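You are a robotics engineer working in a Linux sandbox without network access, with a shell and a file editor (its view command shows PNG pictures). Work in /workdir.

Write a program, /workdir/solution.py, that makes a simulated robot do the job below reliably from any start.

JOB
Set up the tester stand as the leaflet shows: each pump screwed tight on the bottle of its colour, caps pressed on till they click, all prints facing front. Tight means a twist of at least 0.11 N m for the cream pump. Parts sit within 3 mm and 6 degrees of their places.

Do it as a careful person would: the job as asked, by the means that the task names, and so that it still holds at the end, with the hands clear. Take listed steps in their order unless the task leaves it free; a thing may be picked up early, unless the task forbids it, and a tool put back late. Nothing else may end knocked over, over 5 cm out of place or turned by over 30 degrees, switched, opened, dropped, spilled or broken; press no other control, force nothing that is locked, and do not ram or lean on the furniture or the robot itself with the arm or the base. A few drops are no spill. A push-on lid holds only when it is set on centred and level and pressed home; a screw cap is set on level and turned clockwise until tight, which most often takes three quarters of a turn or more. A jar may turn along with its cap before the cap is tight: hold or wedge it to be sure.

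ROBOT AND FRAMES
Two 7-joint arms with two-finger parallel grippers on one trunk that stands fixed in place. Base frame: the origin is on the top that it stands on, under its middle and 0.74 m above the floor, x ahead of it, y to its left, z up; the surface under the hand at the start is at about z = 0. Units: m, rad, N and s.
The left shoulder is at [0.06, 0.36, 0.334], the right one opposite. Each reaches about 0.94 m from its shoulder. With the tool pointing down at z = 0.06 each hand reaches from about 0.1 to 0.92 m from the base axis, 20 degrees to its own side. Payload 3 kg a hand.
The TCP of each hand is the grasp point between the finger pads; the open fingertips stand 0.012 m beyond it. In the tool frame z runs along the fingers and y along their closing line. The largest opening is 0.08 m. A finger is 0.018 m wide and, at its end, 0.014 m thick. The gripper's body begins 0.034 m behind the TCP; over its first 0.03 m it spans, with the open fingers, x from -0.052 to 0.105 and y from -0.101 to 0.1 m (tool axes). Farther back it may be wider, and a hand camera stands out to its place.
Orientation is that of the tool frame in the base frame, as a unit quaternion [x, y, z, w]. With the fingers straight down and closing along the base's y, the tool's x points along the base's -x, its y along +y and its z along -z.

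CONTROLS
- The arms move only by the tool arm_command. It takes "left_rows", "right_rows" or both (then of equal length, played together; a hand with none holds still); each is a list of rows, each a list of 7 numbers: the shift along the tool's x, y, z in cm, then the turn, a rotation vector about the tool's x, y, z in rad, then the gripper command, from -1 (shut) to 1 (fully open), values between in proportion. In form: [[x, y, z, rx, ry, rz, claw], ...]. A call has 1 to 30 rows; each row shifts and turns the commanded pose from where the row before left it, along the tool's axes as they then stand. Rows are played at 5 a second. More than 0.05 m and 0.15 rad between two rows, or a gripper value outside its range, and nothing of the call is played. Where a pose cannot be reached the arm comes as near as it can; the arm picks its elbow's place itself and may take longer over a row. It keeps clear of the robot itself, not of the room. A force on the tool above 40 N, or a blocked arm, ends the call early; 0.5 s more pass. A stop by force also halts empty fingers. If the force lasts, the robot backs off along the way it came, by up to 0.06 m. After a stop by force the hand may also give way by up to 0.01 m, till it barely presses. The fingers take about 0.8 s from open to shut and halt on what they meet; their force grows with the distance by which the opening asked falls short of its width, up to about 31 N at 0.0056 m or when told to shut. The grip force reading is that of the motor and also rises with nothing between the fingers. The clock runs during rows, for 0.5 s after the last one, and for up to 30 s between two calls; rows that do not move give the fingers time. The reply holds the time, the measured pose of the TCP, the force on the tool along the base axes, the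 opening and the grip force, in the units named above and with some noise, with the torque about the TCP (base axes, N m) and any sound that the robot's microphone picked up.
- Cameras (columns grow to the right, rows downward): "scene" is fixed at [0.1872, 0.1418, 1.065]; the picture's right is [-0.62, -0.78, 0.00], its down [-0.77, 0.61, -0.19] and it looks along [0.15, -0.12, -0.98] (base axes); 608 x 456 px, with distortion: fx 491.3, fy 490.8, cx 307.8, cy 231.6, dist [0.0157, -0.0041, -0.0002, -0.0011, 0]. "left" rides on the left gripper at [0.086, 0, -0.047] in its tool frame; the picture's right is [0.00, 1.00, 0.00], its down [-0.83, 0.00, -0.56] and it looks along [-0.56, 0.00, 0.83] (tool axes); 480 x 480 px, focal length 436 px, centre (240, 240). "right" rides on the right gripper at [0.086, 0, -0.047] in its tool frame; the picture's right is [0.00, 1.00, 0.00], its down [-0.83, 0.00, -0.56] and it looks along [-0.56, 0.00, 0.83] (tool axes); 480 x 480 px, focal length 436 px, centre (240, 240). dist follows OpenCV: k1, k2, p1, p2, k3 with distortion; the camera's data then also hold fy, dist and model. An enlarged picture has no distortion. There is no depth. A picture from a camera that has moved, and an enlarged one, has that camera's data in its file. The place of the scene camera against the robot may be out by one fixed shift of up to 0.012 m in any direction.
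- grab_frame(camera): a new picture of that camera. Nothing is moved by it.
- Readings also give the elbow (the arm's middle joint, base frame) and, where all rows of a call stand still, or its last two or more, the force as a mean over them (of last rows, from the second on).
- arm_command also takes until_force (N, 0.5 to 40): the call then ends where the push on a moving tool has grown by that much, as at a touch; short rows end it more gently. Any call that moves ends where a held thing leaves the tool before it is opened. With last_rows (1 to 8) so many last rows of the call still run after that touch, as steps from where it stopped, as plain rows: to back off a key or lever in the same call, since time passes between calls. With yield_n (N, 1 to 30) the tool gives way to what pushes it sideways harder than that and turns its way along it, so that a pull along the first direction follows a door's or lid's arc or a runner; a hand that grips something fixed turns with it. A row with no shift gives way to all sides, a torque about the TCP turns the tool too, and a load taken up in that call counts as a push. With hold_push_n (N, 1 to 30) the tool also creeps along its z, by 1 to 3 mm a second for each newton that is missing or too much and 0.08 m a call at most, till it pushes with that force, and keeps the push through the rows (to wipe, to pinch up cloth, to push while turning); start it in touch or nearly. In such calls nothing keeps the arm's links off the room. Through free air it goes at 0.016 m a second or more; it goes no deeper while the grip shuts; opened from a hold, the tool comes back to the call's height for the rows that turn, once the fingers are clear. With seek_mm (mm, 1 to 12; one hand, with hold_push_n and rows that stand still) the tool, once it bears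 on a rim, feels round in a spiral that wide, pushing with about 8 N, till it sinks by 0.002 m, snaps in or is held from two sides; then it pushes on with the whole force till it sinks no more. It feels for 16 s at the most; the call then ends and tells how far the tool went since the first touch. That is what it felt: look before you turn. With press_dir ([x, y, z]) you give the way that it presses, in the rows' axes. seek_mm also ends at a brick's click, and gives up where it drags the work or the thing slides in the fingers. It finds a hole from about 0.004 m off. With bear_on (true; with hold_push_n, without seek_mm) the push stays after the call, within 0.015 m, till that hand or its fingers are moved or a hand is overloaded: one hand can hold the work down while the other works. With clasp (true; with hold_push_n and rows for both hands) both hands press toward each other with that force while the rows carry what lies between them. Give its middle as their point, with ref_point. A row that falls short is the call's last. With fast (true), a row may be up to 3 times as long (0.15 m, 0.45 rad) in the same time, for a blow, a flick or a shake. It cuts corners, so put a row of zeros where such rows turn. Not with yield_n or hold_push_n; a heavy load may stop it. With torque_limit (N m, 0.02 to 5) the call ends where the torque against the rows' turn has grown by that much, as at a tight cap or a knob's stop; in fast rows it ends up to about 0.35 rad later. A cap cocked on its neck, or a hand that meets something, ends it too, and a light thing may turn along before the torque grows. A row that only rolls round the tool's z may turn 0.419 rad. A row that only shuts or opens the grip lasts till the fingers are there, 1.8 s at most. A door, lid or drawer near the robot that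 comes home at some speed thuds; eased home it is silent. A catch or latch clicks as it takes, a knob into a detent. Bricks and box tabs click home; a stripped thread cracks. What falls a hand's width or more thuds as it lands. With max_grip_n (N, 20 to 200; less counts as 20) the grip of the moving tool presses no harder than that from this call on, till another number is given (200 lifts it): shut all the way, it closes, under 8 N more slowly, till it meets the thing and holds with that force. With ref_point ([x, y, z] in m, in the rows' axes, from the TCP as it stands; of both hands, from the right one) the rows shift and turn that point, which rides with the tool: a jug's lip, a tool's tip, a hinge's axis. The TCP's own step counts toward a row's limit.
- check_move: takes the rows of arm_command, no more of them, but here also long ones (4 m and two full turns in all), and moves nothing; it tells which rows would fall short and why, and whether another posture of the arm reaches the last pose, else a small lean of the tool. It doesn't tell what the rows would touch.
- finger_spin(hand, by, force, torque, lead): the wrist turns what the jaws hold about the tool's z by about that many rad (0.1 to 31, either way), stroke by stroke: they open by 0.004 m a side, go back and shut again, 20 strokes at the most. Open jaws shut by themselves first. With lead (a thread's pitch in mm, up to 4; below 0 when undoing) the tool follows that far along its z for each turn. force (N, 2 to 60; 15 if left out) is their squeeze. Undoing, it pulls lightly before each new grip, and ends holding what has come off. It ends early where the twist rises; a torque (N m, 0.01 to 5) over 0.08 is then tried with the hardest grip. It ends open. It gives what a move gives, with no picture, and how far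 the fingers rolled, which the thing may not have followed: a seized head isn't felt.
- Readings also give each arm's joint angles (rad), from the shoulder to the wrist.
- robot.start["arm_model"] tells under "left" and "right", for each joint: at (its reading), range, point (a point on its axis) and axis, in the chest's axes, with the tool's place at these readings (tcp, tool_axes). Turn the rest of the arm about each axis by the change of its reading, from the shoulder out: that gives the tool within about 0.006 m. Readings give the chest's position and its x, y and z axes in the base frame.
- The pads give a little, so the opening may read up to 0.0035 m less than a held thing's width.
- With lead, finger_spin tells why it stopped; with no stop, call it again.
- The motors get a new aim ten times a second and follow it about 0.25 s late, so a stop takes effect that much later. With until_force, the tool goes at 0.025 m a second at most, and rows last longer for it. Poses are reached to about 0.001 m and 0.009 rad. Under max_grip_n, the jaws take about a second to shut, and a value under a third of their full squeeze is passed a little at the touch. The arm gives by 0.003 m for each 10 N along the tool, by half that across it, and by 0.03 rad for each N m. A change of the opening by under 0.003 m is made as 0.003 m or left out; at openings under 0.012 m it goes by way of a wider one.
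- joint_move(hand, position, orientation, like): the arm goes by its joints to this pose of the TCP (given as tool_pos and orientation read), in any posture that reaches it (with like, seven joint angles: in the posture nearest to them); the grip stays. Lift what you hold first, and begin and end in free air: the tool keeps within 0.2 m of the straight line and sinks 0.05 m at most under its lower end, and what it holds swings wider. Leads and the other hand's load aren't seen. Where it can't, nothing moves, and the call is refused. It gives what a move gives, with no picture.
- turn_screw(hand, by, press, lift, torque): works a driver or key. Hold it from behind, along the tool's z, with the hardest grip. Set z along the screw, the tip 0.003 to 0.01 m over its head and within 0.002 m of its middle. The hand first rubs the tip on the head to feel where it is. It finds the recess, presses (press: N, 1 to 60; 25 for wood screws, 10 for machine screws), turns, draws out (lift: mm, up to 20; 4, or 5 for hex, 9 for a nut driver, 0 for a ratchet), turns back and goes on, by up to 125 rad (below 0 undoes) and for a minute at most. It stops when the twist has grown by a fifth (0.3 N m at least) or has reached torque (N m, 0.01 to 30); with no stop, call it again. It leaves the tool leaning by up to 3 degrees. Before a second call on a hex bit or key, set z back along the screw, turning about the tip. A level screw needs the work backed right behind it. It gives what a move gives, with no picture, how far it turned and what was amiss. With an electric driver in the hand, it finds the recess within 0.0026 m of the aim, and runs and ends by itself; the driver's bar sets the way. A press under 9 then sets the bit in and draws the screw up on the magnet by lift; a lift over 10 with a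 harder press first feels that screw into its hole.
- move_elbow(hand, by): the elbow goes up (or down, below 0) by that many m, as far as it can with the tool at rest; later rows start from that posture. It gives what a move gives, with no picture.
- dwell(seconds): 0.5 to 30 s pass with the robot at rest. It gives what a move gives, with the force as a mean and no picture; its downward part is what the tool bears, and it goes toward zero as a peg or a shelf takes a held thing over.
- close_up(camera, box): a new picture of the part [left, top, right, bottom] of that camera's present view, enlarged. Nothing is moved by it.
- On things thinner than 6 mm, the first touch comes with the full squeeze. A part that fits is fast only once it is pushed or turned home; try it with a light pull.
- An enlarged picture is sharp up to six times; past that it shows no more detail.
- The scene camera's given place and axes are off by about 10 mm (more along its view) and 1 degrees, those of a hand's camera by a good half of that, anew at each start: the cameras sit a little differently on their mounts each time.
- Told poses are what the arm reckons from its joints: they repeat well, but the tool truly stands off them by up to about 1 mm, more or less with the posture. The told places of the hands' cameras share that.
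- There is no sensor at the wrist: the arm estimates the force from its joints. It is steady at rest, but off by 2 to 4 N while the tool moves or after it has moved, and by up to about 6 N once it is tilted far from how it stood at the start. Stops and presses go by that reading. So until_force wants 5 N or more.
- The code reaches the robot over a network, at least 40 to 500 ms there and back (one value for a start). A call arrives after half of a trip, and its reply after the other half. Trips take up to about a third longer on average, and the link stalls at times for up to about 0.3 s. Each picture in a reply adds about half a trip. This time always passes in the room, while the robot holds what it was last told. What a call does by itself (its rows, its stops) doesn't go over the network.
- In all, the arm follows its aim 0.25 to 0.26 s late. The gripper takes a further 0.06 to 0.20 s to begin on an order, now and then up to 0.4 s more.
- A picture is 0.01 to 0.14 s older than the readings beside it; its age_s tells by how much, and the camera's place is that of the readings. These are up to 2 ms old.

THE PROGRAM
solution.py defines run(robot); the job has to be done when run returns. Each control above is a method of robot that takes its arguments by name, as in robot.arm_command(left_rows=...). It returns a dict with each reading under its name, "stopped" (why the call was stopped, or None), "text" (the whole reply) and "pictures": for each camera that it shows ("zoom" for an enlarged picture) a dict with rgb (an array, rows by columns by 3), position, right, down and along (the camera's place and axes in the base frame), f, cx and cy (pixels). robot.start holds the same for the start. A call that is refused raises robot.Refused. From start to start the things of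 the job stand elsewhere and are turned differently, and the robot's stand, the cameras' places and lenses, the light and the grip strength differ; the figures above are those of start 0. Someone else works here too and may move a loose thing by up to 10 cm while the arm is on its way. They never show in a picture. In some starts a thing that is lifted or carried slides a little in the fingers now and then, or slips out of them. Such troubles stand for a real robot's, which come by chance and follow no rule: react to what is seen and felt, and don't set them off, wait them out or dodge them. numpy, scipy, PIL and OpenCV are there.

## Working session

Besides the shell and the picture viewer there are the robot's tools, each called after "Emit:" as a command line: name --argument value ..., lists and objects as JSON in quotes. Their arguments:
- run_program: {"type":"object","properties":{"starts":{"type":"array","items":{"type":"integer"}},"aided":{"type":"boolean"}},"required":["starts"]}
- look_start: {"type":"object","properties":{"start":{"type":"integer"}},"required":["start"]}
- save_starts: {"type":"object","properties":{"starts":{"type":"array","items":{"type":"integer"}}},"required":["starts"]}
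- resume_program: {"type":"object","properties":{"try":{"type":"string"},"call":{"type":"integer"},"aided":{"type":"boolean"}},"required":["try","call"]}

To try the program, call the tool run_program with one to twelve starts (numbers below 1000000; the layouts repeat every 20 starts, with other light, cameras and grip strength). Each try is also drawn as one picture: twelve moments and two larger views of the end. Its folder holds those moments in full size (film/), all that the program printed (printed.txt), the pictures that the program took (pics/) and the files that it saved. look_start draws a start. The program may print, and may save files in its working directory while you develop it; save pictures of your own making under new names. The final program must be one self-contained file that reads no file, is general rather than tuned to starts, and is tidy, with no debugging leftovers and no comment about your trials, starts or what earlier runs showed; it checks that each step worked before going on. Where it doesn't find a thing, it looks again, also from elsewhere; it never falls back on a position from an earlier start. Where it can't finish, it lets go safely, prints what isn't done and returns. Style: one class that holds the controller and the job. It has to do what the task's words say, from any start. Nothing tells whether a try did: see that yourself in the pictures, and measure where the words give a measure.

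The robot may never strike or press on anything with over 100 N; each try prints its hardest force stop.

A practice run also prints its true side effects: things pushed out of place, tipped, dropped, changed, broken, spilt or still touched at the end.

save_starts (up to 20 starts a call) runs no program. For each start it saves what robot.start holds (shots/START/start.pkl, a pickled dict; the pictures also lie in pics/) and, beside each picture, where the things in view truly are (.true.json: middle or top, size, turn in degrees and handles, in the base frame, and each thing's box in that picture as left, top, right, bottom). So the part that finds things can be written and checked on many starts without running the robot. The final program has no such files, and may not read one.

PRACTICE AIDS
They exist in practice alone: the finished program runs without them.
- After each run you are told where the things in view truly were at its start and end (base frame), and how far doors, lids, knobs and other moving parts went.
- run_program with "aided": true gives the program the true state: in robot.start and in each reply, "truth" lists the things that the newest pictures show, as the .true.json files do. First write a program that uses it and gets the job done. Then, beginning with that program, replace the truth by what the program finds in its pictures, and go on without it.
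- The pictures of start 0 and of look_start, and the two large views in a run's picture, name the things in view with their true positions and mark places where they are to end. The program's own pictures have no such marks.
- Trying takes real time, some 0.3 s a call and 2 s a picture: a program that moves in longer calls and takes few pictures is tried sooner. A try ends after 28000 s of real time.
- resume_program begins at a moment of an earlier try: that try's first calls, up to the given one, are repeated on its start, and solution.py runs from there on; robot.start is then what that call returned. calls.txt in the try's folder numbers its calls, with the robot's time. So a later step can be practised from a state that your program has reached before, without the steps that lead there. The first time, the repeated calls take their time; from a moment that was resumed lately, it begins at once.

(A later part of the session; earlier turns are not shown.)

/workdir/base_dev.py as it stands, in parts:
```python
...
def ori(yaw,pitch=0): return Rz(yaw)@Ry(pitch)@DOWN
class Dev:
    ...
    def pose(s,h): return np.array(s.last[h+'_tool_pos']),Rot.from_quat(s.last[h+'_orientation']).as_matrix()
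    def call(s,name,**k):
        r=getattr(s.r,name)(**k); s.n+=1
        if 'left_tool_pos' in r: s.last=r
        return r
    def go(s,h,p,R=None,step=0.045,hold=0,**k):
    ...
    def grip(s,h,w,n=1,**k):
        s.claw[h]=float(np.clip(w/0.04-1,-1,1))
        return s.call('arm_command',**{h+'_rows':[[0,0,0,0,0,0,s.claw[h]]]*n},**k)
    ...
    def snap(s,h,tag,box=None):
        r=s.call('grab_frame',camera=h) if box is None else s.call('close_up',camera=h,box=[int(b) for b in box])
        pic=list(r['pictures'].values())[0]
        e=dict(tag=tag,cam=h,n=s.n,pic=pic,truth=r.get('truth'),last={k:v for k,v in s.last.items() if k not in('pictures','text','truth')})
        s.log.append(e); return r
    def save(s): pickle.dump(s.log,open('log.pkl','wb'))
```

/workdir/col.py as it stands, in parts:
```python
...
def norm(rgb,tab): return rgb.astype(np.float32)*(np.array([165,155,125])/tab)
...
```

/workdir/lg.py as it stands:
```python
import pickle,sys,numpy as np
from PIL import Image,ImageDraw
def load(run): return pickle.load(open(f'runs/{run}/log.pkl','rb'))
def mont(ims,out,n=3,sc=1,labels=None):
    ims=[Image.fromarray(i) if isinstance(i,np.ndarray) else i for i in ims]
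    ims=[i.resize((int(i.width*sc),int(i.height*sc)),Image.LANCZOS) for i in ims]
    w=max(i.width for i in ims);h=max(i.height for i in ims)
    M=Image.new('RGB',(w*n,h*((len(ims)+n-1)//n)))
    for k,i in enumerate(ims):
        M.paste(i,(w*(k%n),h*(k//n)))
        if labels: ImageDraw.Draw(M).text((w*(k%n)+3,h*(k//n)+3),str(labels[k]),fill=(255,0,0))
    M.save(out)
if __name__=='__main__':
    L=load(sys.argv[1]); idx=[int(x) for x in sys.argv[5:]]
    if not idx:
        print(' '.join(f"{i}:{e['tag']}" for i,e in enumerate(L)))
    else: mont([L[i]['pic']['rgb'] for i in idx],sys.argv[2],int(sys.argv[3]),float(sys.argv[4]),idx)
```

View /workdir/pics/b.png

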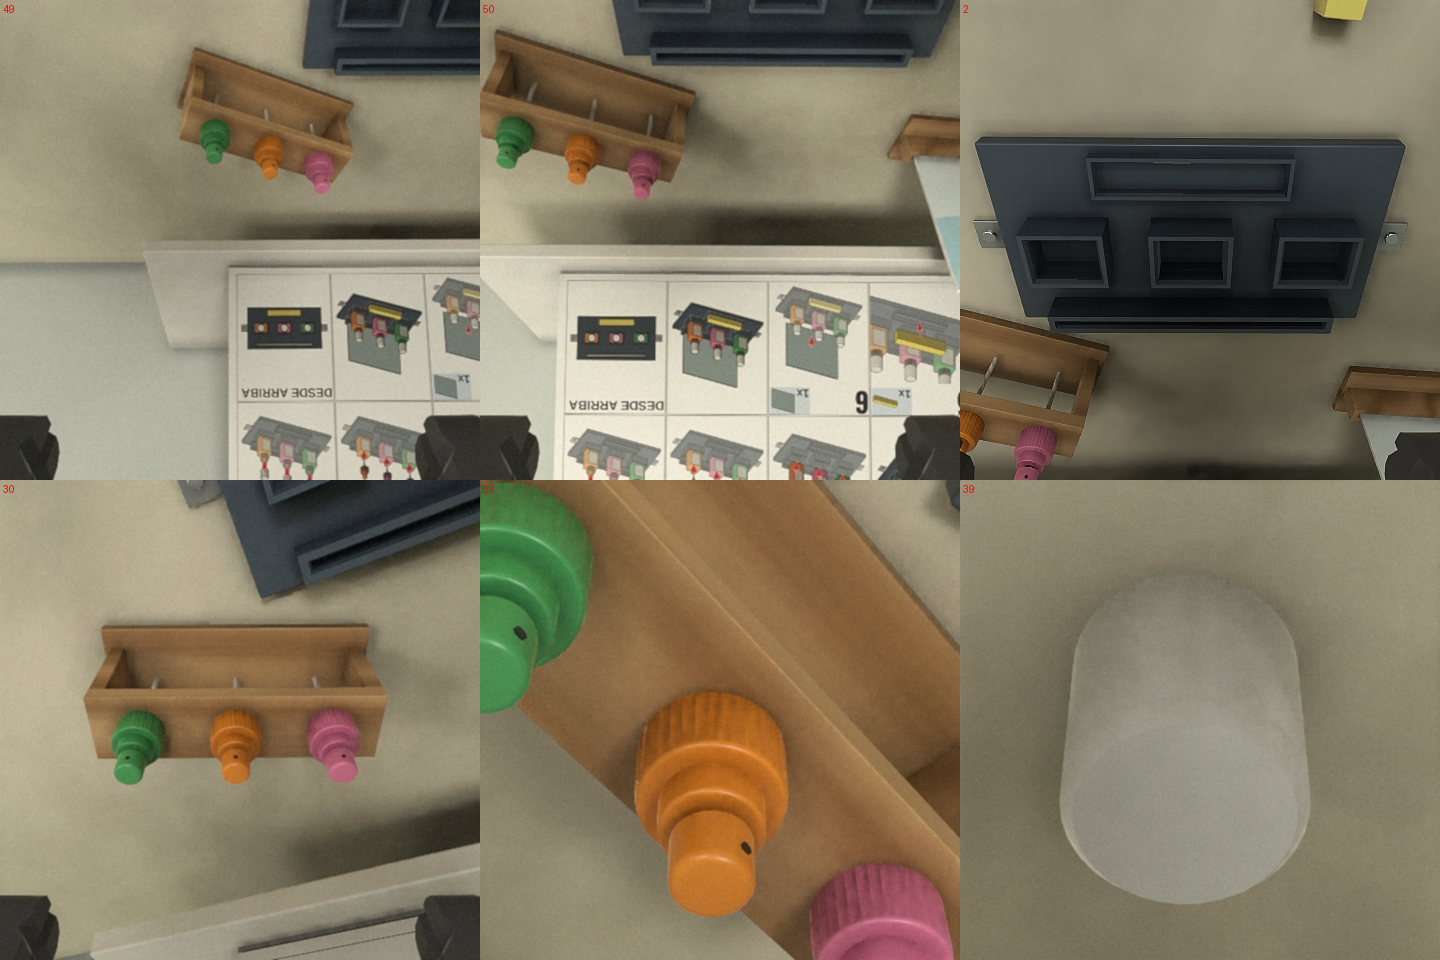

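View /workdir/pics/a.png

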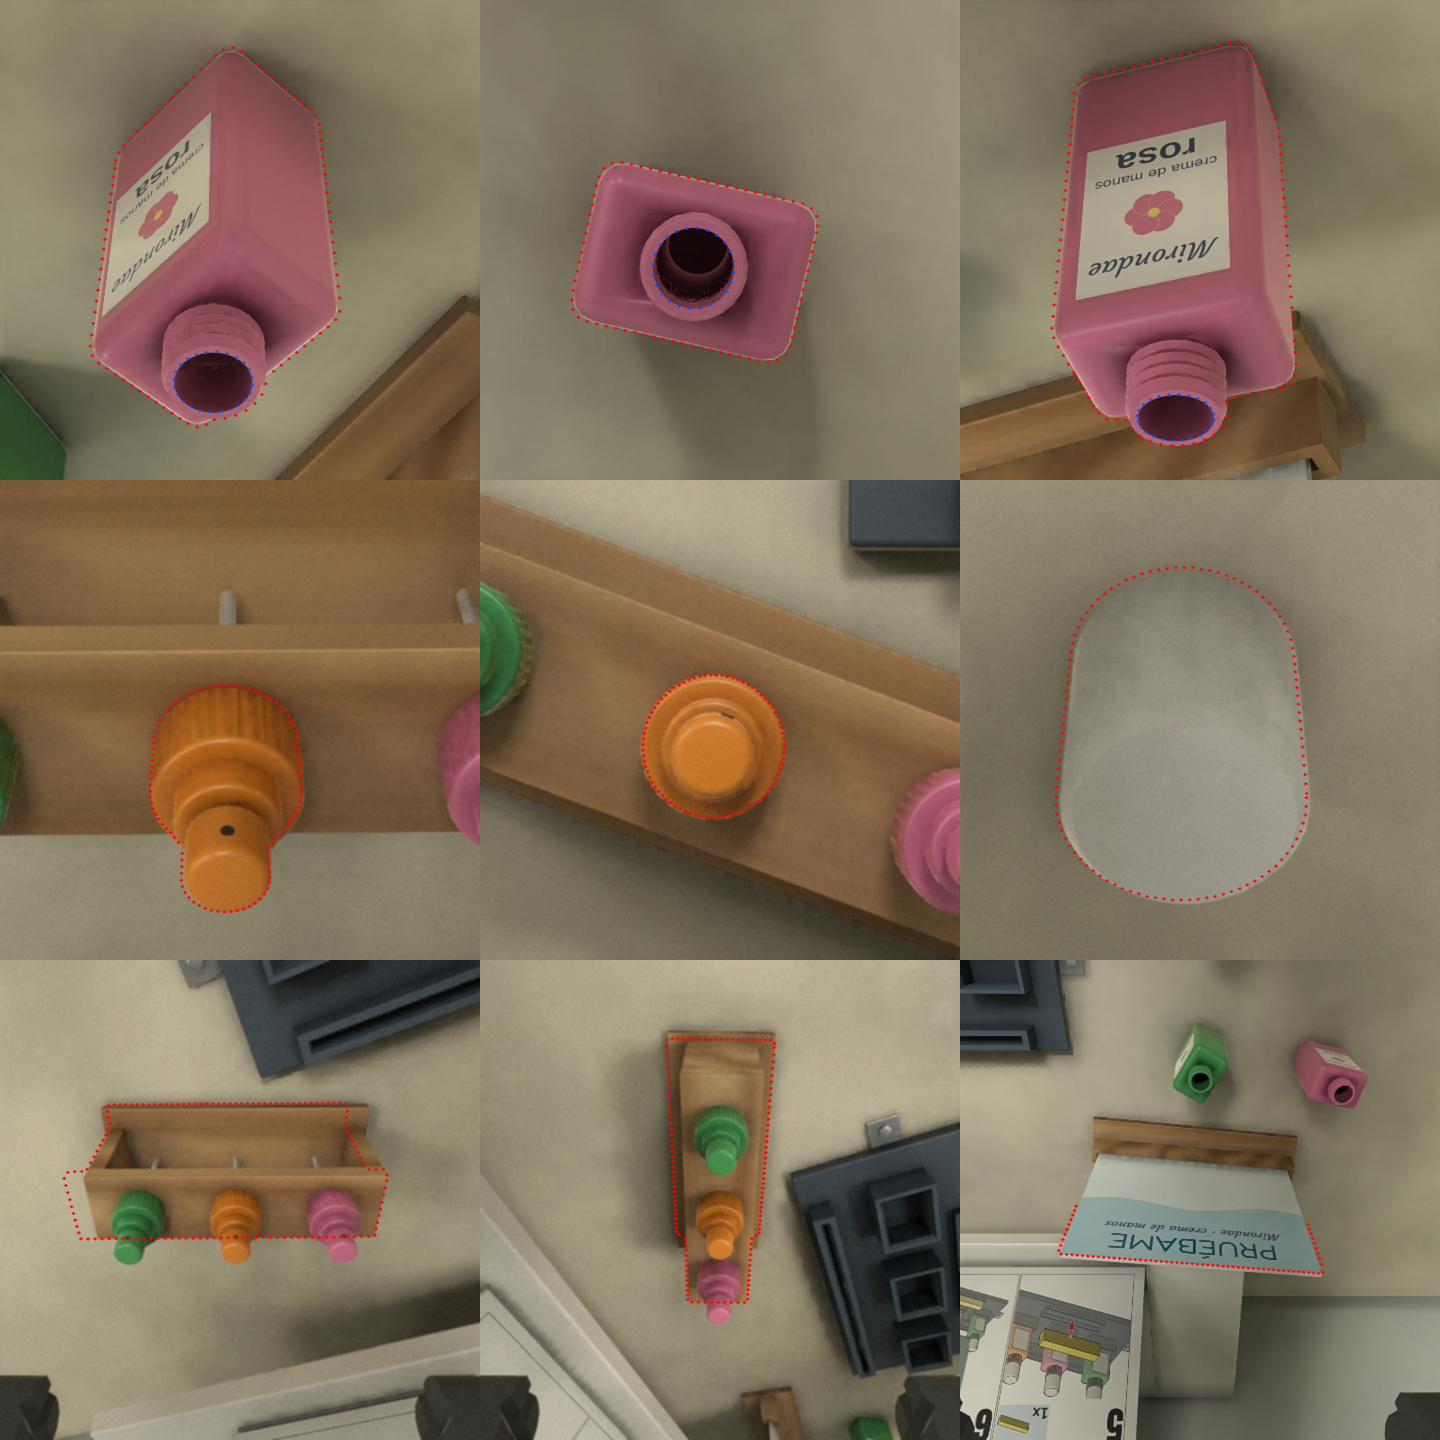

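```bash
cd /workdir && cat > x1.py <<'EOF'
def T(r,n=400): 
    t=r['text']; i=t.find('time:'); print('   >',t[:max(i,0)][:n].replace('\n',' | '), '| t',r.get('time'))
def S(d,h):
    l=d.last; print('   ',h,np.round(l[h+'_tool_pos'],4),'F',l[h+'_contact_force'],'T',l[h+'_torque'],'w',l[h+'_gripper_width'],'g',l[h+'_grasp_force'],[ (k,v) for k,v in l.items() if 'sound' in k])
def tru(r,name):
    for t in r.get('truth') or []:
        if name in t['name']: print('      ',t['name'],t['centre'],t['yaw'],t['tilt'],{k:v for k,v in t.items() if k not in('name','centre','yaw','tilt','size','box','foot_top_z')})
def run(robot):
    d=Dev(robot); D=np.pi/180
    h='left'
    R=ori((-31+90)*D-np.pi/2)   # closing along the bottle's y
    d.go(h,[.435,.359,.25],R); d.go(h,[.435,.359,.072],R,hold=1); d.snap(h,'pre'); S(d,h)
    T(d.grip(h,0)); S(d,h); d.snap(h,'held')
    d.go(h,[.435,.359,.2],R); S(d,h)
    R=ori(-np.pi/2)
    d.go(h,[.36,.185,.2],R); d.go(h,[.36,.185,.072+.036+.008],R,hold=1); tru(d.snap(h,'over'),'bottle'); S(d,h)
    r=d.go(h,[.36,.185,.072+.012-.003],R,step=.005,until_force=8); T(r); S(d,h); print(r['text'])
    T(d.grip(h,.05)); d.go(h,[.36,.185,.25],R); tru(d.snap(h,'set'),'bottle')
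    d.go(h,[.40,.5,.3],ori(0))
    h='right'; R=ori(0)
    d.go(h,[.462,-.121,.2],R); d.grip(h,.05); d.go(h,[.462,-.121,.074+.012],R,hold=1); d.snap(h,'pre'); 
    T(d.grip(h,0)); S(d,h); d.snap(h,'held')
    d.go(h,[.462,-.121,.2],R); S(d,h); tru(d.snap(h,'up'),'pump')
    d.go(h,[.36,.185,.2],R,hold=1); tru(d.snap(h,'over'),'pump')
    d.go(h,[.36,.185,.107+.012+.005],R,hold=1); tru(d.snap(h,'over2'),'pump'); S(d,h)
    r=d.go(h,[.36,.185,.107+.012-.015],R,step=.003,until_force=6); T(r); S(d,h); tru(d.snap(h,'touch'),'pump')
    print('calls',d.n)
    r=d.call('finger_spin',hand=h,by=12,force=20,torque=.2,lead=3); print(r['text']); tru(d.snap(h,'spun'),'')
    p,_=d.pose(h); d.claw[h]=.3; d.go(h,p+[0,0,.08]); tru(d.snap(h,'up'),'pump')
    print('calls',d.n)
    d.save()
EOF
cat base_dev.py x1.py > solution.py
```

```text
(no output)
```

Emit:
run_program --starts '[0]' --aided true

```text
start 0: the program ran to its end; ended at 84 s after 32 calls; force stops 1, the hardest at 40 N; side effects: none; picture: runs/006_start0/film.png
truly, at the start (base frame, m): hand cream bottle middle [0.435, 0.359, 0.048], turned -31.0 degrees; hand cream bottle middle [0.445, 0.474, 0.048], turned -103.0 degrees; hand cream bottle middle [0.31, 0.375, 0.048], turned -45.0 degrees; poster card middle [0.547, 0.353, 0.098], turned -96.0 degrees; price block middle [0.153, 0.182, 0.013], turned -5.0 degrees; cream pump middle [0.462, -0.121, 0.064], turned -111.0 degrees; dust cap middle [0.177, -0.104, 0.015], turned -109.0 degrees; cream pump middle [0.5, -0.018, 0.064], turned -111.0 degrees; dust cap middle [0.269, -0.129, 0.015], turned -70.0 degrees; cream pump middle [0.481, -0.07, 0.064], turned -111.0 degrees; dust cap middle [0.251, -0.294, 0.015], turned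 -144.0 degrees; pump rack middle [0.481, -0.07, 0.037], turned -111.0 degrees; leaflet middle [0.684, 0.1, 0.273], turned -90.0 degrees; card rest middle [0.547, 0.353, 0.016], turned -96.0 degrees
truly, at the end (base frame, m): hand cream bottle middle [0.36, 0.185, 0.06], turned -91.0 degrees; hand cream bottle middle [0.445, 0.474, 0.048], turned -103.0 degrees; hand cream bottle middle [0.31, 0.375, 0.048], turned -45.0 degrees; poster card middle [0.547, 0.353, 0.098], turned -96.0 degrees; price block middle [0.153, 0.182, 0.013], turned -5.0 degrees; cream pump middle [0.36, 0.185, 0.086], turned -74.0 degrees; dust cap middle [0.177, -0.104, 0.015], turned -109.0 degrees; cream pump middle [0.5, -0.018, 0.064], turned -111.0 degrees; dust cap middle [0.269, -0.129, 0.015], turned -70.0 degrees; cream pump middle [0.481, -0.07, 0.064], turned -111.0 degrees; dust cap middle [0.251, -0.294, 0.015], turned -144.0 degrees; card rest middle [0.547, 0.353, 0.016], turned -96.0 degrees; pump rack middle [0.481, -0.07, 0.037], turned -111.0 degrees; leaflet middle [0.684, 0.1, 0.273], turned -90.0 degrees
mp rack [0.481, -0.07, 0.037] -111.0 0 {}
    right [0.3602 0.1842 0.1239] F [1.6, 1.2, 1.5] T [0.01, 0.2, -0.02] w 0.0271 g 31.0 []
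STOP stopped in row 6 (right hand): the force on the tool changed by as much as was asked; the commanded pose now lies on the row's line, as far along as the tool got
short right [0.36  0.185 0.104] 0.0108 0.004 time: 32.3
   >  | t 32.3
    right [0.3602 0.1847 0.1148] F [0.9, 2.3, 1.7] T [-0.21, 0.0, -0.02] w 0.0269 g 31.4 []
       cream pump [0.361, 0.185, 0.092] -109.0 0 {}
       cream pump [0.5, -0.018, 0.064] -111.0 0 {}
       cream pump [0.481, -0.07, 0.064] -111.0 0 {}
       pump rack [0.481, -0.07, 0.037] -111.0 0 {}
calls 28
time: 82.2
left_tool_pos: [0.398, 0.4996, 0.3005]
left_orientation: [-0.003, 1.0, 0.0, 0.0]
left_contact_force: [1.8, -0.8, 1.7]
left_mean force: [1.8, -0.82, 1.75]
left_torque: [-0.1, 0.12, 0.0]
left_gripper_width: 0.0499
left_grasp_force: 0.2
left_joint angles: [-0.258, -0.534, -0.129, 2.679, -0.079, 0.995, -0.323]
left_elbow: [-0.0301, 0.3469, 0.648]
right_tool_pos: [0.3604, 0.1844, 0.109]
right_orientation: [-0.279, 0.96, 0.0, -0.003]
right_contact_force: [1.5, 2.4, 0.3]
right_mean force: [1.56, 2.42, 0.21]
right_torque: [-0.14, 0.2, -0.02]
right_gripper_width: 0.042
right_grasp_force: 0.1
right_joint angles: [1.042, 0.529, 0.024, 1.941, -0.012, 0.675, 0.508]
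right_elbow: [0.175, -0.1601, 0.565]
chest position: [0.0002, -0.0, 0.334]
chest axes: [[1.0, 0.0, 0.0], [0.0, 1.0, 0.0], [0.0, 0.0, 1.0]]
stops so far: 1, the hardest at 40 N
fingers rolled: 12.008
strokes: 5
       hand cream bottle [0.36, 0.185, 0.06] -91.0 0 {}
       hand cream bottle [0.445, 0.474, 0.048] -103.0 0 {}
       hand cream bottle [0.31, 0.375, 0.048] -45.0 0 {}
       poster card [0.547, 0.353, 0.098] -96.0 0 {}
       price block [0.153, 0.182, 0.013] -5.0 0 {}
       cream pump [0.36, 0.185, 0.086] -74.0 0 {}
       dust cap [0.177, -0.104, 0.015] -109.0 0 {}
       cream pump [0.5, -0.018, 0.064] -111.0 0 {}
       dust cap [0.269, -0.129, 0.015] -70.0 0 {}
       cream pump [0.481, -0.07, 0.064] -111.0 0 {}
       dust cap [0.251, -0.294, 0.015] -144.0 0 {}
       card rest [0.547, 0.353, 0.016] -96.0 0 {}
       pump rack [0.481, -0.07, 0.037] -111.0 0 {}
       leaflet [0.684, 0.1, 0.273] -90.0 0 {}
       cream pump [0.36, 0.185, 0.086] -74.0 0 {}
       cream pump [0.5, -0.018, 0.064] -111.0 0 {}
       cream pump [0.481, -0.07, 0.064] -111.0 0 {}
       pump rack [0.481, -0.07, 0.037] -111.0 0 {}
calls 32
```

```bash
cd /workdir && head -c 4200 runs/006_start0/printed.txt; cat runs/006_start0/calls.txt | tail -12; python lg.py 006_start0; python lg.py 006_start0 pics/a.png 4 0.8 0 1 2 3 4 5 6 7 8 9 10 11
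```

```text
    left [0.4341 0.3584 0.0722] F [1.9, -0.3, 0.4] T [0.04, 0.27, 0.11] w 0.0799 g 0.2 []
   >  | t 4.6
    left [0.4341 0.3585 0.0724] F [2.5, -0.3, 1.2] T [0.03, 0.29, 0.1] w 0.031 g 31.5 []
    left [0.4354 0.359  0.1998] F [0.5, -0.7, -1.2] T [0.14, 0.08, -0.03] w 0.031 g 31.6 []
       hand cream bottle [0.36, 0.183, 0.092] -90.0 1 {}
       hand cream bottle [0.445, 0.474, 0.048] -103.0 0 {}
       hand cream bottle [0.31, 0.375, 0.048] -45.0 0 {}
    left [0.3607 0.1845 0.1166] F [0.6, -0.6, -0.1] T [-0.05, 0.08, 0.04] w 0.031 g 31.2 []
STOP stopped in row 8 (left hand): the force on the tool changed by as much as was asked; the commanded pose now lies on the row's line, as far along as the tool got
short left [0.36  0.185 0.081] 0.0033 0.004 time: 12.4
   >  | t 12.4
    left [0.3601 0.1856 0.0842] F [-2.2, -1.0, 2.2] T [0.08, -0.14, 0.11] w 0.031 g 30.9 []
time: 12.4
left_tool_pos: [0.3601, 0.1856, 0.0842]
left_orientation: [0.707, 0.707, 0.0, 0.002]
left_contact_force: [-2.2, -1.0, 2.2]
left_torque: [0.08, -0.14, 0.11]
left_gripper_width: 0.031
left_grasp_force: 30.9
left_joint angles: [0.438, 0.033, 0.084, 2.885, -0.012, 0.218, -1.037]
left_elbow: [0.1411, 0.314, 0.6471]
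right_tool_pos: [0.4822, -0.0546, 0.2529]
right_orientation: [0.0, 1.0, 0.0, 0.0]
right_contact_force: [1.0, 0.8, 0.1]
right_torque: [-0.03, 0.26, -0.14]
right_gripper_width: 0.0799
right_grasp_force: 0.2
right_joint angles: [0.539, 0.019, 0.087, 2.264, -0.003, 0.859, 0.628]
right_elbow: [0.132, -0.309, 0.648]
left joints allow a turn about the tool's z of: [2.618, -3.142]
chest position: [0.0002, -0.0, 0.334]
chest axes: [[1.0, 0.0, 0.0], [0.0, 1.0, 0.0], [0.0, 0.0, 1.0]]
stopped in row 8 (left hand): the force on the tool changed by as much as was asked; the commanded pose now lies on the row's line, as far along as the tool got
   >  | t 13.6
       hand cream bottle [0.36, 0.185, 0.06] -90.0 0 {}
       hand cream bottle [0.445, 0.474, 0.048] -103.0 0 {}
       hand cream bottle [0.31, 0.375, 0.048] -45.0 0 {}
STOP stopped in row 4 (right hand): the force on the tool passed its limit at 40 N (the readings are from after the stop); the commanded pose is now the measured one
   >  | t 24.5
    right [ 0.4609 -0.1212  0.0869] F [0.4, 2.4, 2.2] T [-0.14, 0.04, -0.05] w 0.0271 g 31.9 []
    right [ 0.4614 -0.1206  0.1998] F [0.6, 1.7, 0.2] T [-0.1, 0.05, -0.12] w 0.0271 g 31.2 []
       cream pump [0.463, -0.12, 0.177] -110.0 1 {}
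       cream pump [0.5, -0.018, 0.064] -111.0 0 {}
       cream pump [0.481, -0.07, 0.064] -111.0 0 {}
       pump rack [0.481, -0.07, 0.037] -111.0 0 {}
       cream pump [0.362, 0.186, 0.176] -111.0 1 {}
       cream pump [0.5, -0.018, 0.064] -111.0 0 {}
       cream pump [0.481, -0.07, 0.064] -111.0 0 {}
       pump rack [0.481, -0.07, 0.037] -111.0 0 {}
       cream pump [0.361, 0.184, 0.101] -111.0 1 {}
       cream pump [0.5, -0.018, 0.064] -111.0 0 {}
       cream pump [0.481, -0.07, 0.064] -111.0 0 {}
       pump rack [0.481, -0.07, 0.037] -111.0 0 {}
    right [0.3602 0.1842 0.1239] F [1.6, 1.2, 1.5] T [0.01, 0.2, -0.02] w 0.0271 g 31.0 []
STOP stopped in row 6 (right hand): the force on the tool changed by as much as was asked; the commanded pose now lies on the row's line, as far along as the tool got
short right [0.36  0.185 0.104] 0.0108 0.004 time: 32.3
   >  | t 32.3
    right [0.3602 0.1847 0.1148] F [0.9, 2.3, 1.7] T [-0.21, 0.0, -0.02] w 0.0269 g 31.4 []
       cream pump [0.361, 0.185, 0.092] -109.0 0 {}
       cream pump [0.5, -0.018, 0.064] -111.0 0 {}
       cream pump [0.481, -0.07, 0.064] -111.0 0 {}
       pump rack [0.481, -0.07, 0.037] -111.0 0 {}
calls 28
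time: 82.2
left_tool_pos: [0.398, 0.4996, 0.3005]
left_orientation: [-0.003, 1.0, 0.0, 0.0]
left_contact_force: [1.8, -0.8, 1.7]
left_mean force: [1.8, -0.82, 1.75]
left_torque: [-0.1, 0.12, 0.0]
left_gripper_width: 0.0499
left_grasp_force: 0.2
left_joint angles: [-0.258, -0.534, -0.129, 2.679, -0.079, 0.995, -0.323]
left_elbow: [-0.0301, 0.3469, 0.648]
right_tool_pos: [0.3604, 0.1844, 0.109]
right_orientation: [-0.279, 0.96, 0.0, -0.003]
right_contact_force: [1.5, 2.4, 0.3]
right_mean force: [1.56, 2.42, 0.21]
right_torque: [-0.14, 0.2, -0.21 26.0 s arm_command
22 26.1 s grab_frame
23 28.7 s arm_command
24 28.8 s grab_frame
25 30.2 s arm_command
26 30.3 s grab_frame
27 32.3 s arm_command
28 32.4 s grab_frame
29 82.2 s finger_spin
30 82.4 s grab_frame
31 83.5 s arm_command
32 83.7 s grab_frame
0:pre 1:held 2:over 3:set 4:pre 5:held 6:up 7:over 8:over2 9:touch 10:spun 11:up
```

View /workdir/pics/a.png

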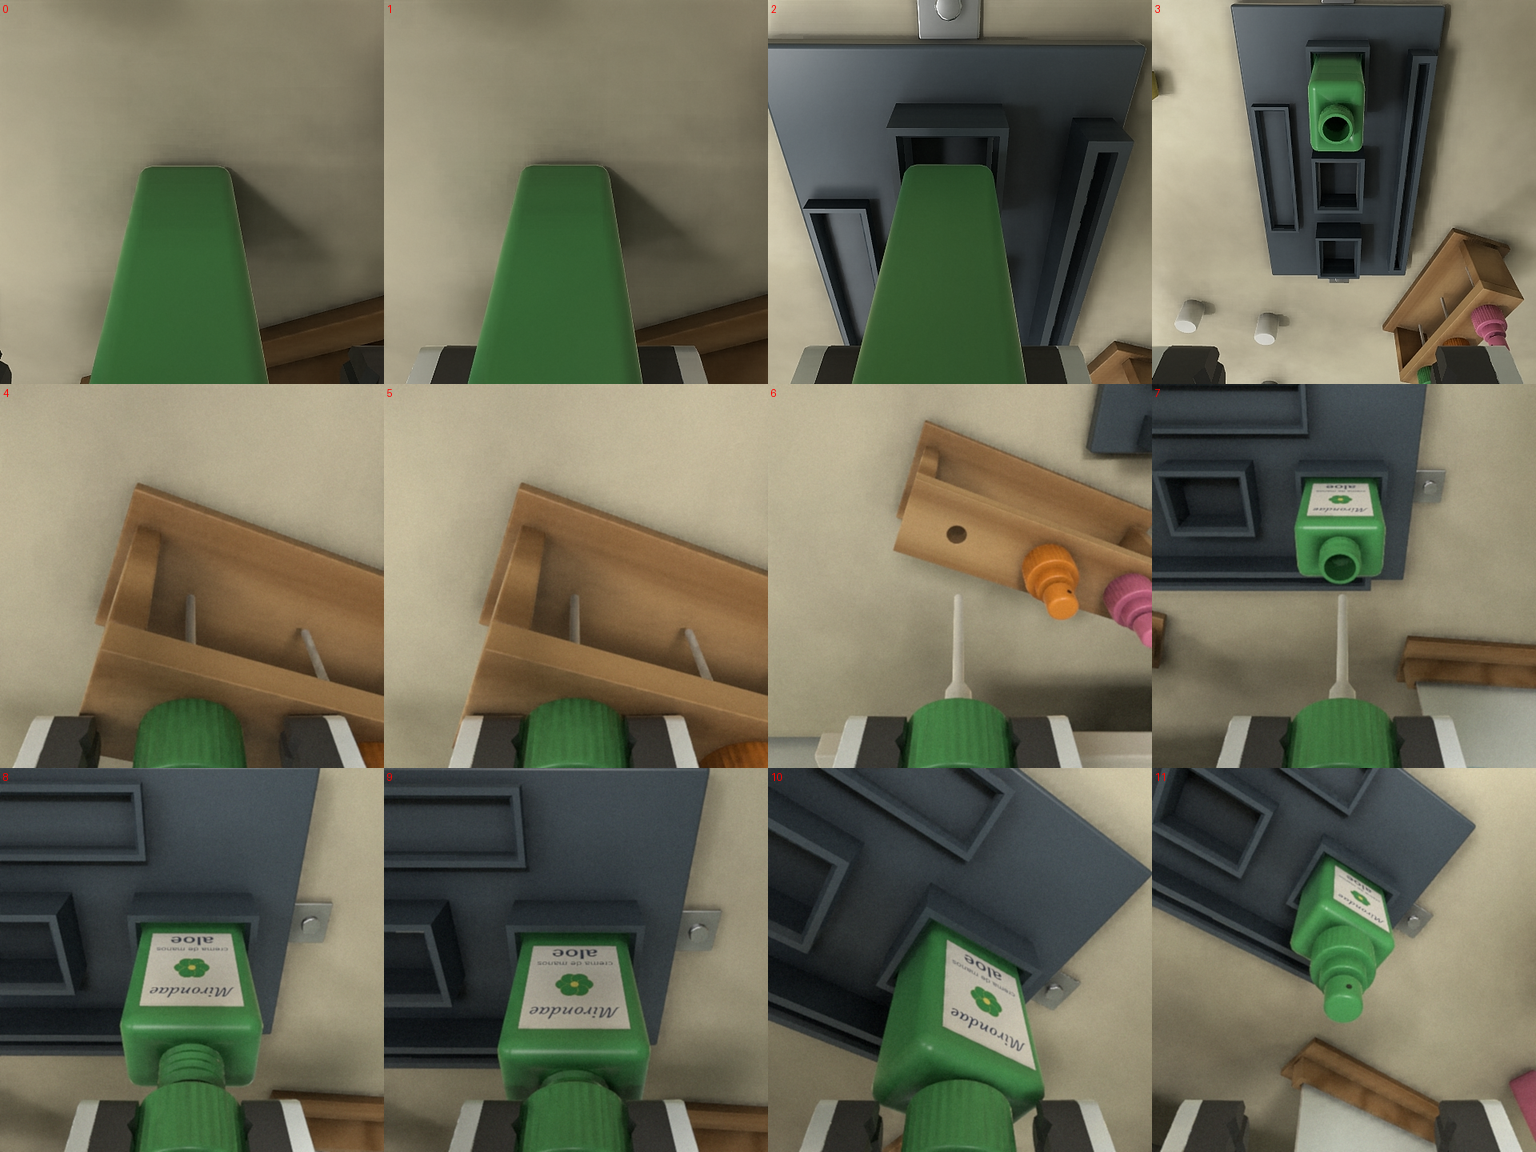

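```bash
cd /workdir && head -7 x1.py | head -6 > xh.py && cat xh.py && cat > x2.py <<'EOF'
def tail(r):
    t=r['text']; print('  >>',t[t.find('chest axes'):].split('\n',1)[1].replace('\n',' | '), '| t',r['time'],'| stopped',r['stopped'], [k for k in r if not k.startswith(('left','right','chest'))])
def run(robot):
    d=Dev(robot); D=np.pi/180; h='right'
    d.call('dwell',seconds=.5); S(d,h)
    r=d.call('finger_spin',hand=h,by=12,force=20,torque=.18,lead=3); tail(r); S(d,h); tru(d.snap(h,'spun'),'pump')
    r=d.call('finger_spin',hand=h,by=3,force=20,torque=.18,lead=3); tail(r); S(d,h); tru(d.snap(h,'spun'),'pump')
    p,_=d.pose(h); d.claw[h]=.3; d.go(h,p+[0,0,.1]); R=ori(0); d.go(h,p+[0,0,.1],R,hold=1); tru(d.snap(h,'up'),'pump')
    d.go(h,[.269,-.129,.2],R); d.go(h,[.269,-.129,.02],R,hold=2); d.snap(h,'pre'); tail(d.grip(h,0)); S(d,h); d.snap(h,'held')
    d.go(h,[.269,-.129,.2],R); d.go(h,[.36,.185,.2],R,hold=1); tru(d.snap(h,'over'),'cap'); 
    d.go(h,[.36,.185,.16],R,hold=2); tru(d.snap(h,'over'),'cap'); S(d,h)
    print('calls',d.n)
    r=d.go(h,[.36,.185,.12],R,step=.003,until_force=8); tail(r); S(d,h); tru(d.snap(h,'touch'),'cap')
    r=d.go(h,[.36,.185,.118],R,step=.001,until_force=28); tail(r); S(d,h); tru(d.snap(h,'press'),'cap')
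    tail(d.grip(h,.045)); p,_=d.pose(h); d.go(h,p+[0,0,.06],hold=1); tru(d.snap(h,'end'),'cap')
    d.save()
EOF
cat base_dev.py xh.py x2.py > solution.py
```

```text
def T(r,n=400): 
    t=r['text']; i=t.find('time:'); print('   >',t[:max(i,0)][:n].replace('\n',' | '), '| t',r.get('time'))
def S(d,h):
    l=d.last; print('   ',h,np.round(l[h+'_tool_pos'],4),'F',l[h+'_contact_force'],'T',l[h+'_torque'],'w',l[h+'_gripper_width'],'g',l[h+'_grasp_force'],[ (k,v) for k,v in l.items() if 'sound' in k])
def tru(r,name):
    for t in r.get('truth') or []:
```

Emit:
resume_program --try "006_start0" --call 30 --aided true

```text
start 0: the program crashed; ended at 83 s after 0 calls; force stops 1, the hardest at 40 N; side effects: none; picture: runs/007_start0/film.png
truly, at the start (base frame, m): hand cream bottle middle [0.435, 0.359, 0.048], turned -31.0 degrees; hand cream bottle middle [0.445, 0.474, 0.048], turned -103.0 degrees; hand cream bottle middle [0.31, 0.375, 0.048], turned -45.0 degrees; poster card middle [0.547, 0.353, 0.098], turned -96.0 degrees; price block middle [0.153, 0.182, 0.013], turned -5.0 degrees; cream pump middle [0.462, -0.121, 0.064], turned -111.0 degrees; dust cap middle [0.177, -0.104, 0.015], turned -109.0 degrees; cream pump middle [0.5, -0.018, 0.064], turned -111.0 degrees; dust cap middle [0.269, -0.129, 0.015], turned -70.0 degrees; cream pump middle [0.481, -0.07, 0.064], turned -111.0 degrees; dust cap middle [0.251, -0.294, 0.015], turned -144.0 degrees; pump rack middle [0.481, -0.07, 0.037], turned -111.0 degrees; leaflet middle [0.684, 0.1, 0.273], turned -90.0 degrees; card rest middle [0.547, 0.353, 0.016], turned -96.0 degrees
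truly, at the end (base frame, m): hand cream bottle middle [0.36, 0.185, 0.06], turned -91.0 degrees; hand cream bottle middle [0.445, 0.474, 0.048], turned -103.0 degrees; hand cream bottle middle [0.31, 0.375, 0.048], turned -45.0 degrees; poster card middle [0.547, 0.353, 0.098], turned -96.0 degrees; price block middle [0.153, 0.182, 0.013], turned -5.0 degrees; cream pump middle [0.36, 0.185, 0.086], turned -74.0 degrees; dust cap middle [0.177, -0.104, 0.015], turned -109.0 degrees; cream pump middle [0.5, -0.018, 0.064], turned -111.0 degrees; cream pump middle [0.481, -0.07, 0.064], turned -111.0 degrees; card rest middle [0.547, 0.353, 0.016], turned -96.0 degrees; pump rack middle [0.481, -0.07, 0.037], turned -111.0 degrees; leaflet middle [0.684, 0.1, 0.273], turned -90.0 degrees
Traceback (most recent call last):
  File "solution.py", line 51
    def tail(r):
IndentationError: expected an indented block after 'for' statement on line 50
```

```bash
cd /workdir && head -7 x1.py > xh.py && cat base_dev.py xh.py x2.py > solution.py && python -m py_compile solution.py && echo ok
```

```text
ok
```

Emit:
resume_program --try "006_start0" --call 30 --aided true

```text
start 0: the program ran to its end; ended at 149 s after 25 calls; force stops 0; side effects: none; picture: runs/008_start0/film.png
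truly, at the start (base frame, m): hand cream bottle middle [0.435, 0.359, 0.048], turned -31.0 degrees; hand cream bottle middle [0.445, 0.474, 0.048], turned -103.0 degrees; hand cream bottle middle [0.31, 0.375, 0.048], turned -45.0 degrees; poster card middle [0.547, 0.353, 0.098], turned -96.0 degrees; price block middle [0.153, 0.182, 0.013], turned -5.0 degrees; cream pump middle [0.462, -0.121, 0.064], turned -111.0 degrees; dust cap middle [0.177, -0.104, 0.015], turned -109.0 degrees; cream pump middle [0.5, -0.018, 0.064], turned -111.0 degrees; dust cap middle [0.269, -0.129, 0.015], turned -70.0 degrees; cream pump middle [0.481, -0.07, 0.064], turned -111.0 degrees; dust cap middle [0.251, -0.294, 0.015], turned -144.0 degrees; pump rack middle [0.481, -0.07, 0.037], turned -111.0 degrees; leaflet middle [0.684, 0.1, 0.273], turned -90.0 degrees; card rest middle [0.547, 0.353, 0.016], turned -96.0 degrees
truly, at the end (base frame, m): hand cream bottle middle [0.359, 0.185, 0.06], turned -90.0 degrees; hand cream bottle middle [0.445, 0.474, 0.048], turned -103.0 degrees; hand cream bottle middle [0.31, 0.375, 0.048], turned -45.0 degrees; poster card middle [0.547, 0.353, 0.098], turned -96.0 degrees; price block middle [0.153, 0.182, 0.013], turned -5.0 degrees; cream pump middle [0.359, 0.185, 0.084], turned 71.0 degrees; cream pump middle [0.5, -0.018, 0.064], turned -111.0 degrees; dust cap middle [0.359, 0.185, 0.126], turned -73.0 degrees; cream pump middle [0.481, -0.07, 0.064], turned -111.0 degrees; card rest middle [0.547, 0.353, 0.016], turned -96.0 degrees; pump rack middle [0.481, -0.07, 0.037], turned -111.0 degrees; leaflet middle [0.684, 0.1, 0.273], turned -90.0 degrees
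.084] 73.0 0 {}
       cream pump [0.5, -0.018, 0.064] -111.0 0 {}
       cream pump [0.481, -0.07, 0.064] -111.0 0 {}
       pump rack [0.481, -0.07, 0.037] -111.0 0 {}
       cream pump [0.36, 0.185, 0.084] 73.0 0 {}
       cream pump [0.5, -0.018, 0.064] -111.0 0 {}
       cream pump [0.481, -0.07, 0.064] -111.0 0 {}
       pump rack [0.481, -0.07, 0.037] -111.0 0 {}
  >> stops so far: 1, the hardest at 40 N | t 131.9 | stopped None ['stopped', 'text', 'time', 'stops so far', 'truth', 'pictures']
    right [ 0.2691 -0.1294  0.02  ] F [2.0, 1.3, 1.7] T [-0.07, 0.15, 0.13] w 0.0264 g 30.9 []
       dust cap [0.177, -0.104, 0.015] -109.0 0 {}
       dust cap [0.359, 0.186, 0.194] -71.0 0 {}
       dust cap [0.177, -0.104, 0.015] -109.0 0 {}
       dust cap [0.359, 0.185, 0.155] -71.0 0 {}
    right [0.3593 0.1851 0.1605] F [1.9, 0.5, 0.8] T [0.01, 0.26, -0.05] w 0.0264 g 31.2 []
calls 18
STOP stopped in row 12 (right hand): the force on the tool changed by as much as was asked; the commanded pose now lies on the row's line, as far along as the tool got
short right [0.36  0.185 0.12 ] 0.0128 0.009 time: 141.0
  >> stops so far: 1, the hardest at 40 N | stopped in row 12 (right hand): the force on the tool changed by as much as was asked; the commanded pose now lies on the row's line, as far along as the tool got | t 141.0 | stopped stopped in row 12 (right hand): the force on the tool changed by as much as was asked; the commanded pose now lies on the row's line, as far along as the tool got ['stopped', 'text', 'time', 'stops so far', 'stopped in row 12 (right hand)', 'truth', 'pictures']
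    right [0.3607 0.1851 0.1328] F [0.3, 0.8, 3.6] T [-0.03, 0.16, 0.04] w 0.0264 g 31.3 []
       dust cap [0.177, -0.104, 0.015] -109.0 0 {}
       dust cap [0.36, 0.186, 0.127] -71.0 0 {}
short right [0.36  0.185 0.118] 0.0125 0.007 time: 145.1
  >> heard: snap | stops so far: 1, the hardest at 40 N | t 145.1 | stopped None ['stopped', 'text', 'time', 'heard', 'stops so far', 'truth', 'pictures']
    right [0.3614 0.1865 0.1303] F [-3.9, -6.2, 26.5] T [-0.23, 0.17, -0.05] w 0.0262 g 30.5 []
       dust cap [0.177, -0.104, 0.015] -109.0 0 {}
       dust cap [0.36, 0.187, 0.126] -73.0 1 {}
  >> stops so far: 1, the hardest at 40 N | t 147.4 | stopped None ['stopped', 'text', 'time', 'stops so far', 'truth', 'pictures']
short right [0.362 0.186 0.19 ] 0.0121 0.0 time: 148.7
       dust cap [0.177, -0.104, 0.015] -109.0 0 {}
       dust cap [0.359, 0.185, 0.126] -73.0 0 {}
```

```bash
cd /workdir && head -c 2200 runs/008_start0/printed.txt; python lg.py 008_start0; python lg.py 008_start0 pics/a.png 4 0.8 0 2 3 4 5 6 7 9
```

```text
    right [0.3604 0.1844 0.1091] F [1.6, 2.4, 0.3] T [-0.14, 0.21, -0.04] w 0.042 g 0.1 []
  >> stops so far: 1, the hardest at 40 N | fingers rolled: 3.595 | strokes: 4 | stopped: the twist at the wrist rose to the torque asked for | t 109.7 | stopped the twist at the wrist rose to the torque asked for ['stopped', 'text', 'time', 'stops so far', 'fingers rolled', 'strokes', 'truth', 'pictures']
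    right [0.3602 0.1834 0.1076] F [2.4, 1.9, 1.1] T [-0.09, 0.24, -0.01] w 0.042 g 0.0 []
       cream pump [0.36, 0.185, 0.084] 72.0 0 {}
       cream pump [0.5, -0.018, 0.064] -111.0 0 {}
       cream pump [0.481, -0.07, 0.064] -111.0 0 {}
       pump rack [0.481, -0.07, 0.037] -111.0 0 {}
  >> stops so far: 1, the hardest at 40 N | fingers rolled: 0.035 | strokes: 2 | stopped: the twist at the wrist rose to the torque asked for | t 122.3 | stopped the twist at the wrist rose to the torque asked for ['stopped', 'text', 'time', 'stops so far', 'fingers rolled', 'strokes', 'truth', 'pictures']
    right [0.3596 0.1836 0.107 ] F [2.3, 1.5, 2.5] T [-0.01, 0.33, -0.03] w 0.0425 g 0.1 []
       cream pump [0.36, 0.185, 0.084] 73.0 0 {}
       cream pump [0.5, -0.018, 0.064] -111.0 0 {}
       cream pump [0.481, -0.07, 0.064] -111.0 0 {}
       pump rack [0.481, -0.07, 0.037] -111.0 0 {}
       cream pump [0.36, 0.185, 0.084] 73.0 0 {}
       cream pump [0.5, -0.018, 0.064] -111.0 0 {}
       cream pump [0.481, -0.07, 0.064] -111.0 0 {}
       pump rack [0.481, -0.07, 0.037] -111.0 0 {}
  >> stops so far: 1, the hardest at 40 N | t 131.9 | stopped None ['stopped', 'text', 'time', 'stops so far', 'truth', 'pictures']
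    right [ 0.2691 -0.1294  0.02  ] F [2.0, 1.3, 1.7] T [-0.07, 0.15, 0.13] w 0.0264 g 30.9 []
       dust cap [0.177, -0.104, 0.015] -109.0 0 {}
       dust cap [0.359, 0.186, 0.194] -71.0 0 {}
       dust cap [0.177, -0.104, 0.015] -109.0 0 {}
       dust cap [0.359, 0.185, 0.155] -71.0 0 {}
    right [0.3593 0.1851 0.1605] F [1.9, 0.5, 0.8] T [0.01, 0.26, -0.05] w 0.0264 g 31.2 []
calls 18
STOP stopped in row 12 (right hand): the force on the tool changed by as much as was asked; the commanded pose now lies on the row's line, as far along as the tool got
short0:spun 1:spun 2:up 3:pre 4:held 5:over 6:over 7:touch 8:press 9:end
```

View /workdir/pics/a.png

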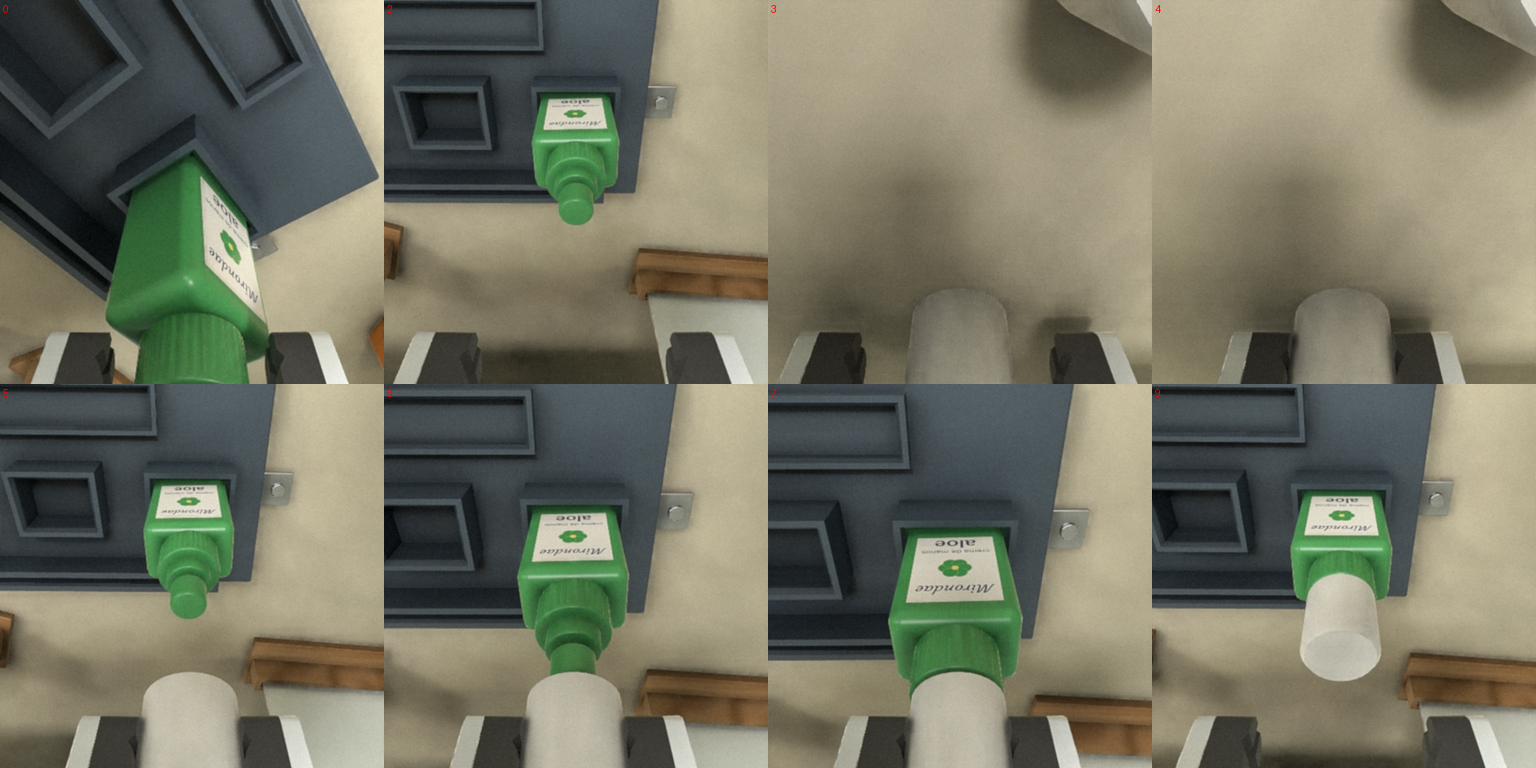

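```bash
cd /workdir && cat > x2.py <<'EOF'
def tail(r):
    t=r['text']; print('  >>',t[t.find('chest axes'):].split('\n',1)[1].replace('\n',' | ').replace('stops so far: 1, the hardest at 40 N',''), '| t',r['time'])
def st(d,h):
    r=d.snap(h,'x'); tr=[t for t in r['truth'] if abs(t['centre'][0]-.36)<.01 and abs(t['centre'][1]-.185)<.01]
    p,R=d.pose(h); print('     hand yaw %.3f q7 %.3f'%(np.arctan2(-R[1,0],-R[0,0]),d.last[h+'_joint angles'][6]),p,[(t['name'][-6:],t['centre'][2],t['yaw']) for t in tr],d.last[h+'_torque'])
def run(robot):
    d=Dev(robot); D=np.pi/180; h='right'
    d.call('dwell',seconds=.5); st(d,h)
    for by,tq in ((1,.1),(1,.1),(1,.1),(1,.1),(1,.1),(1,.14),(1,.18),(1,.22),(1,.26),(1,.3),(1,.35),(1,.4),(1,.5),(1,.6),(1,.8)):
        print('by',by,'torque',tq); r=d.call('finger_spin',hand=h,by=by,force=20,torque=tq,lead=3); tail(r); st(d,h)
    d.save()
EOF
cat base_dev.py xh.py x2.py > solution.py
python - <<'EOF'
import json,glob,numpy as np
for s in range(20):
    T={}
    for f in glob.glob(f'shots/{s}/pics/*.true.json'):
        for t in json.load(open(f))['things']: T[t['name'],tuple(t['centre'])]=t
    T=list(T.values()); lf=[t for t in T if t['name']=='leaflet']; cd=[t for t in T if t['name'] in('poster card','card rest')]
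    if not lf or not cd: print(s,'?',len(lf),len(cd)); continue
    lf=lf[0]; cd=cd[0]; a=np.radians(lf['yaw']); ex=np.array([np.cos(a),np.sin(a)]); ey=np.array([-ex[1],ex[0]]); o=np.array(lf['centre'][:2])-.324*ey
    b=np.radians(cd['yaw']); e=np.array([np.cos(b),np.sin(b)]); P=np.array(cd['centre'][:2])+np.linspace(-.1,.1,21)[:,None]*e
    print(s,'card to left socket ~%.3f'%np.linalg.norm(P-(o-.085*ex),axis=1).min(), 'rel yaw',cd['yaw']-lf['yaw'])
EOF
```

```text
0 card to left socket ~0.189 rel yaw -6.0
1 card to left socket ~0.108 rel yaw -32.0
2 card to left socket ~0.194 rel yaw -7.0
3 card to left socket ~0.170 rel yaw -1.0
4 card to left socket ~0.154 rel yaw -26.0
5 card to left socket ~0.199 rel yaw 12.0
6 card to left socket ~0.156 rel yaw -11.0
7 card to left socket ~0.187 rel yaw -7.0
8 card to left socket ~0.133 rel yaw -8.0
9 card to left socket ~0.183 rel yaw 17.0
10 card to left socket ~0.106 rel yaw -33.0
11 card to left socket ~0.194 rel yaw 17.0
12 card to left socket ~0.210 rel yaw 12.0
13 card to left socket ~0.142 rel yaw 0.0
14 card to left socket ~0.220 rel yaw 6.0
15 card to left socket ~0.243 rel yaw 36.0
16 card to left socket ~0.196 rel yaw 30.0
17 card to left socket ~0.150 rel yaw -6.0
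18 ? 1 0
19 card to left socket ~0.175 rel yaw 19.0
```

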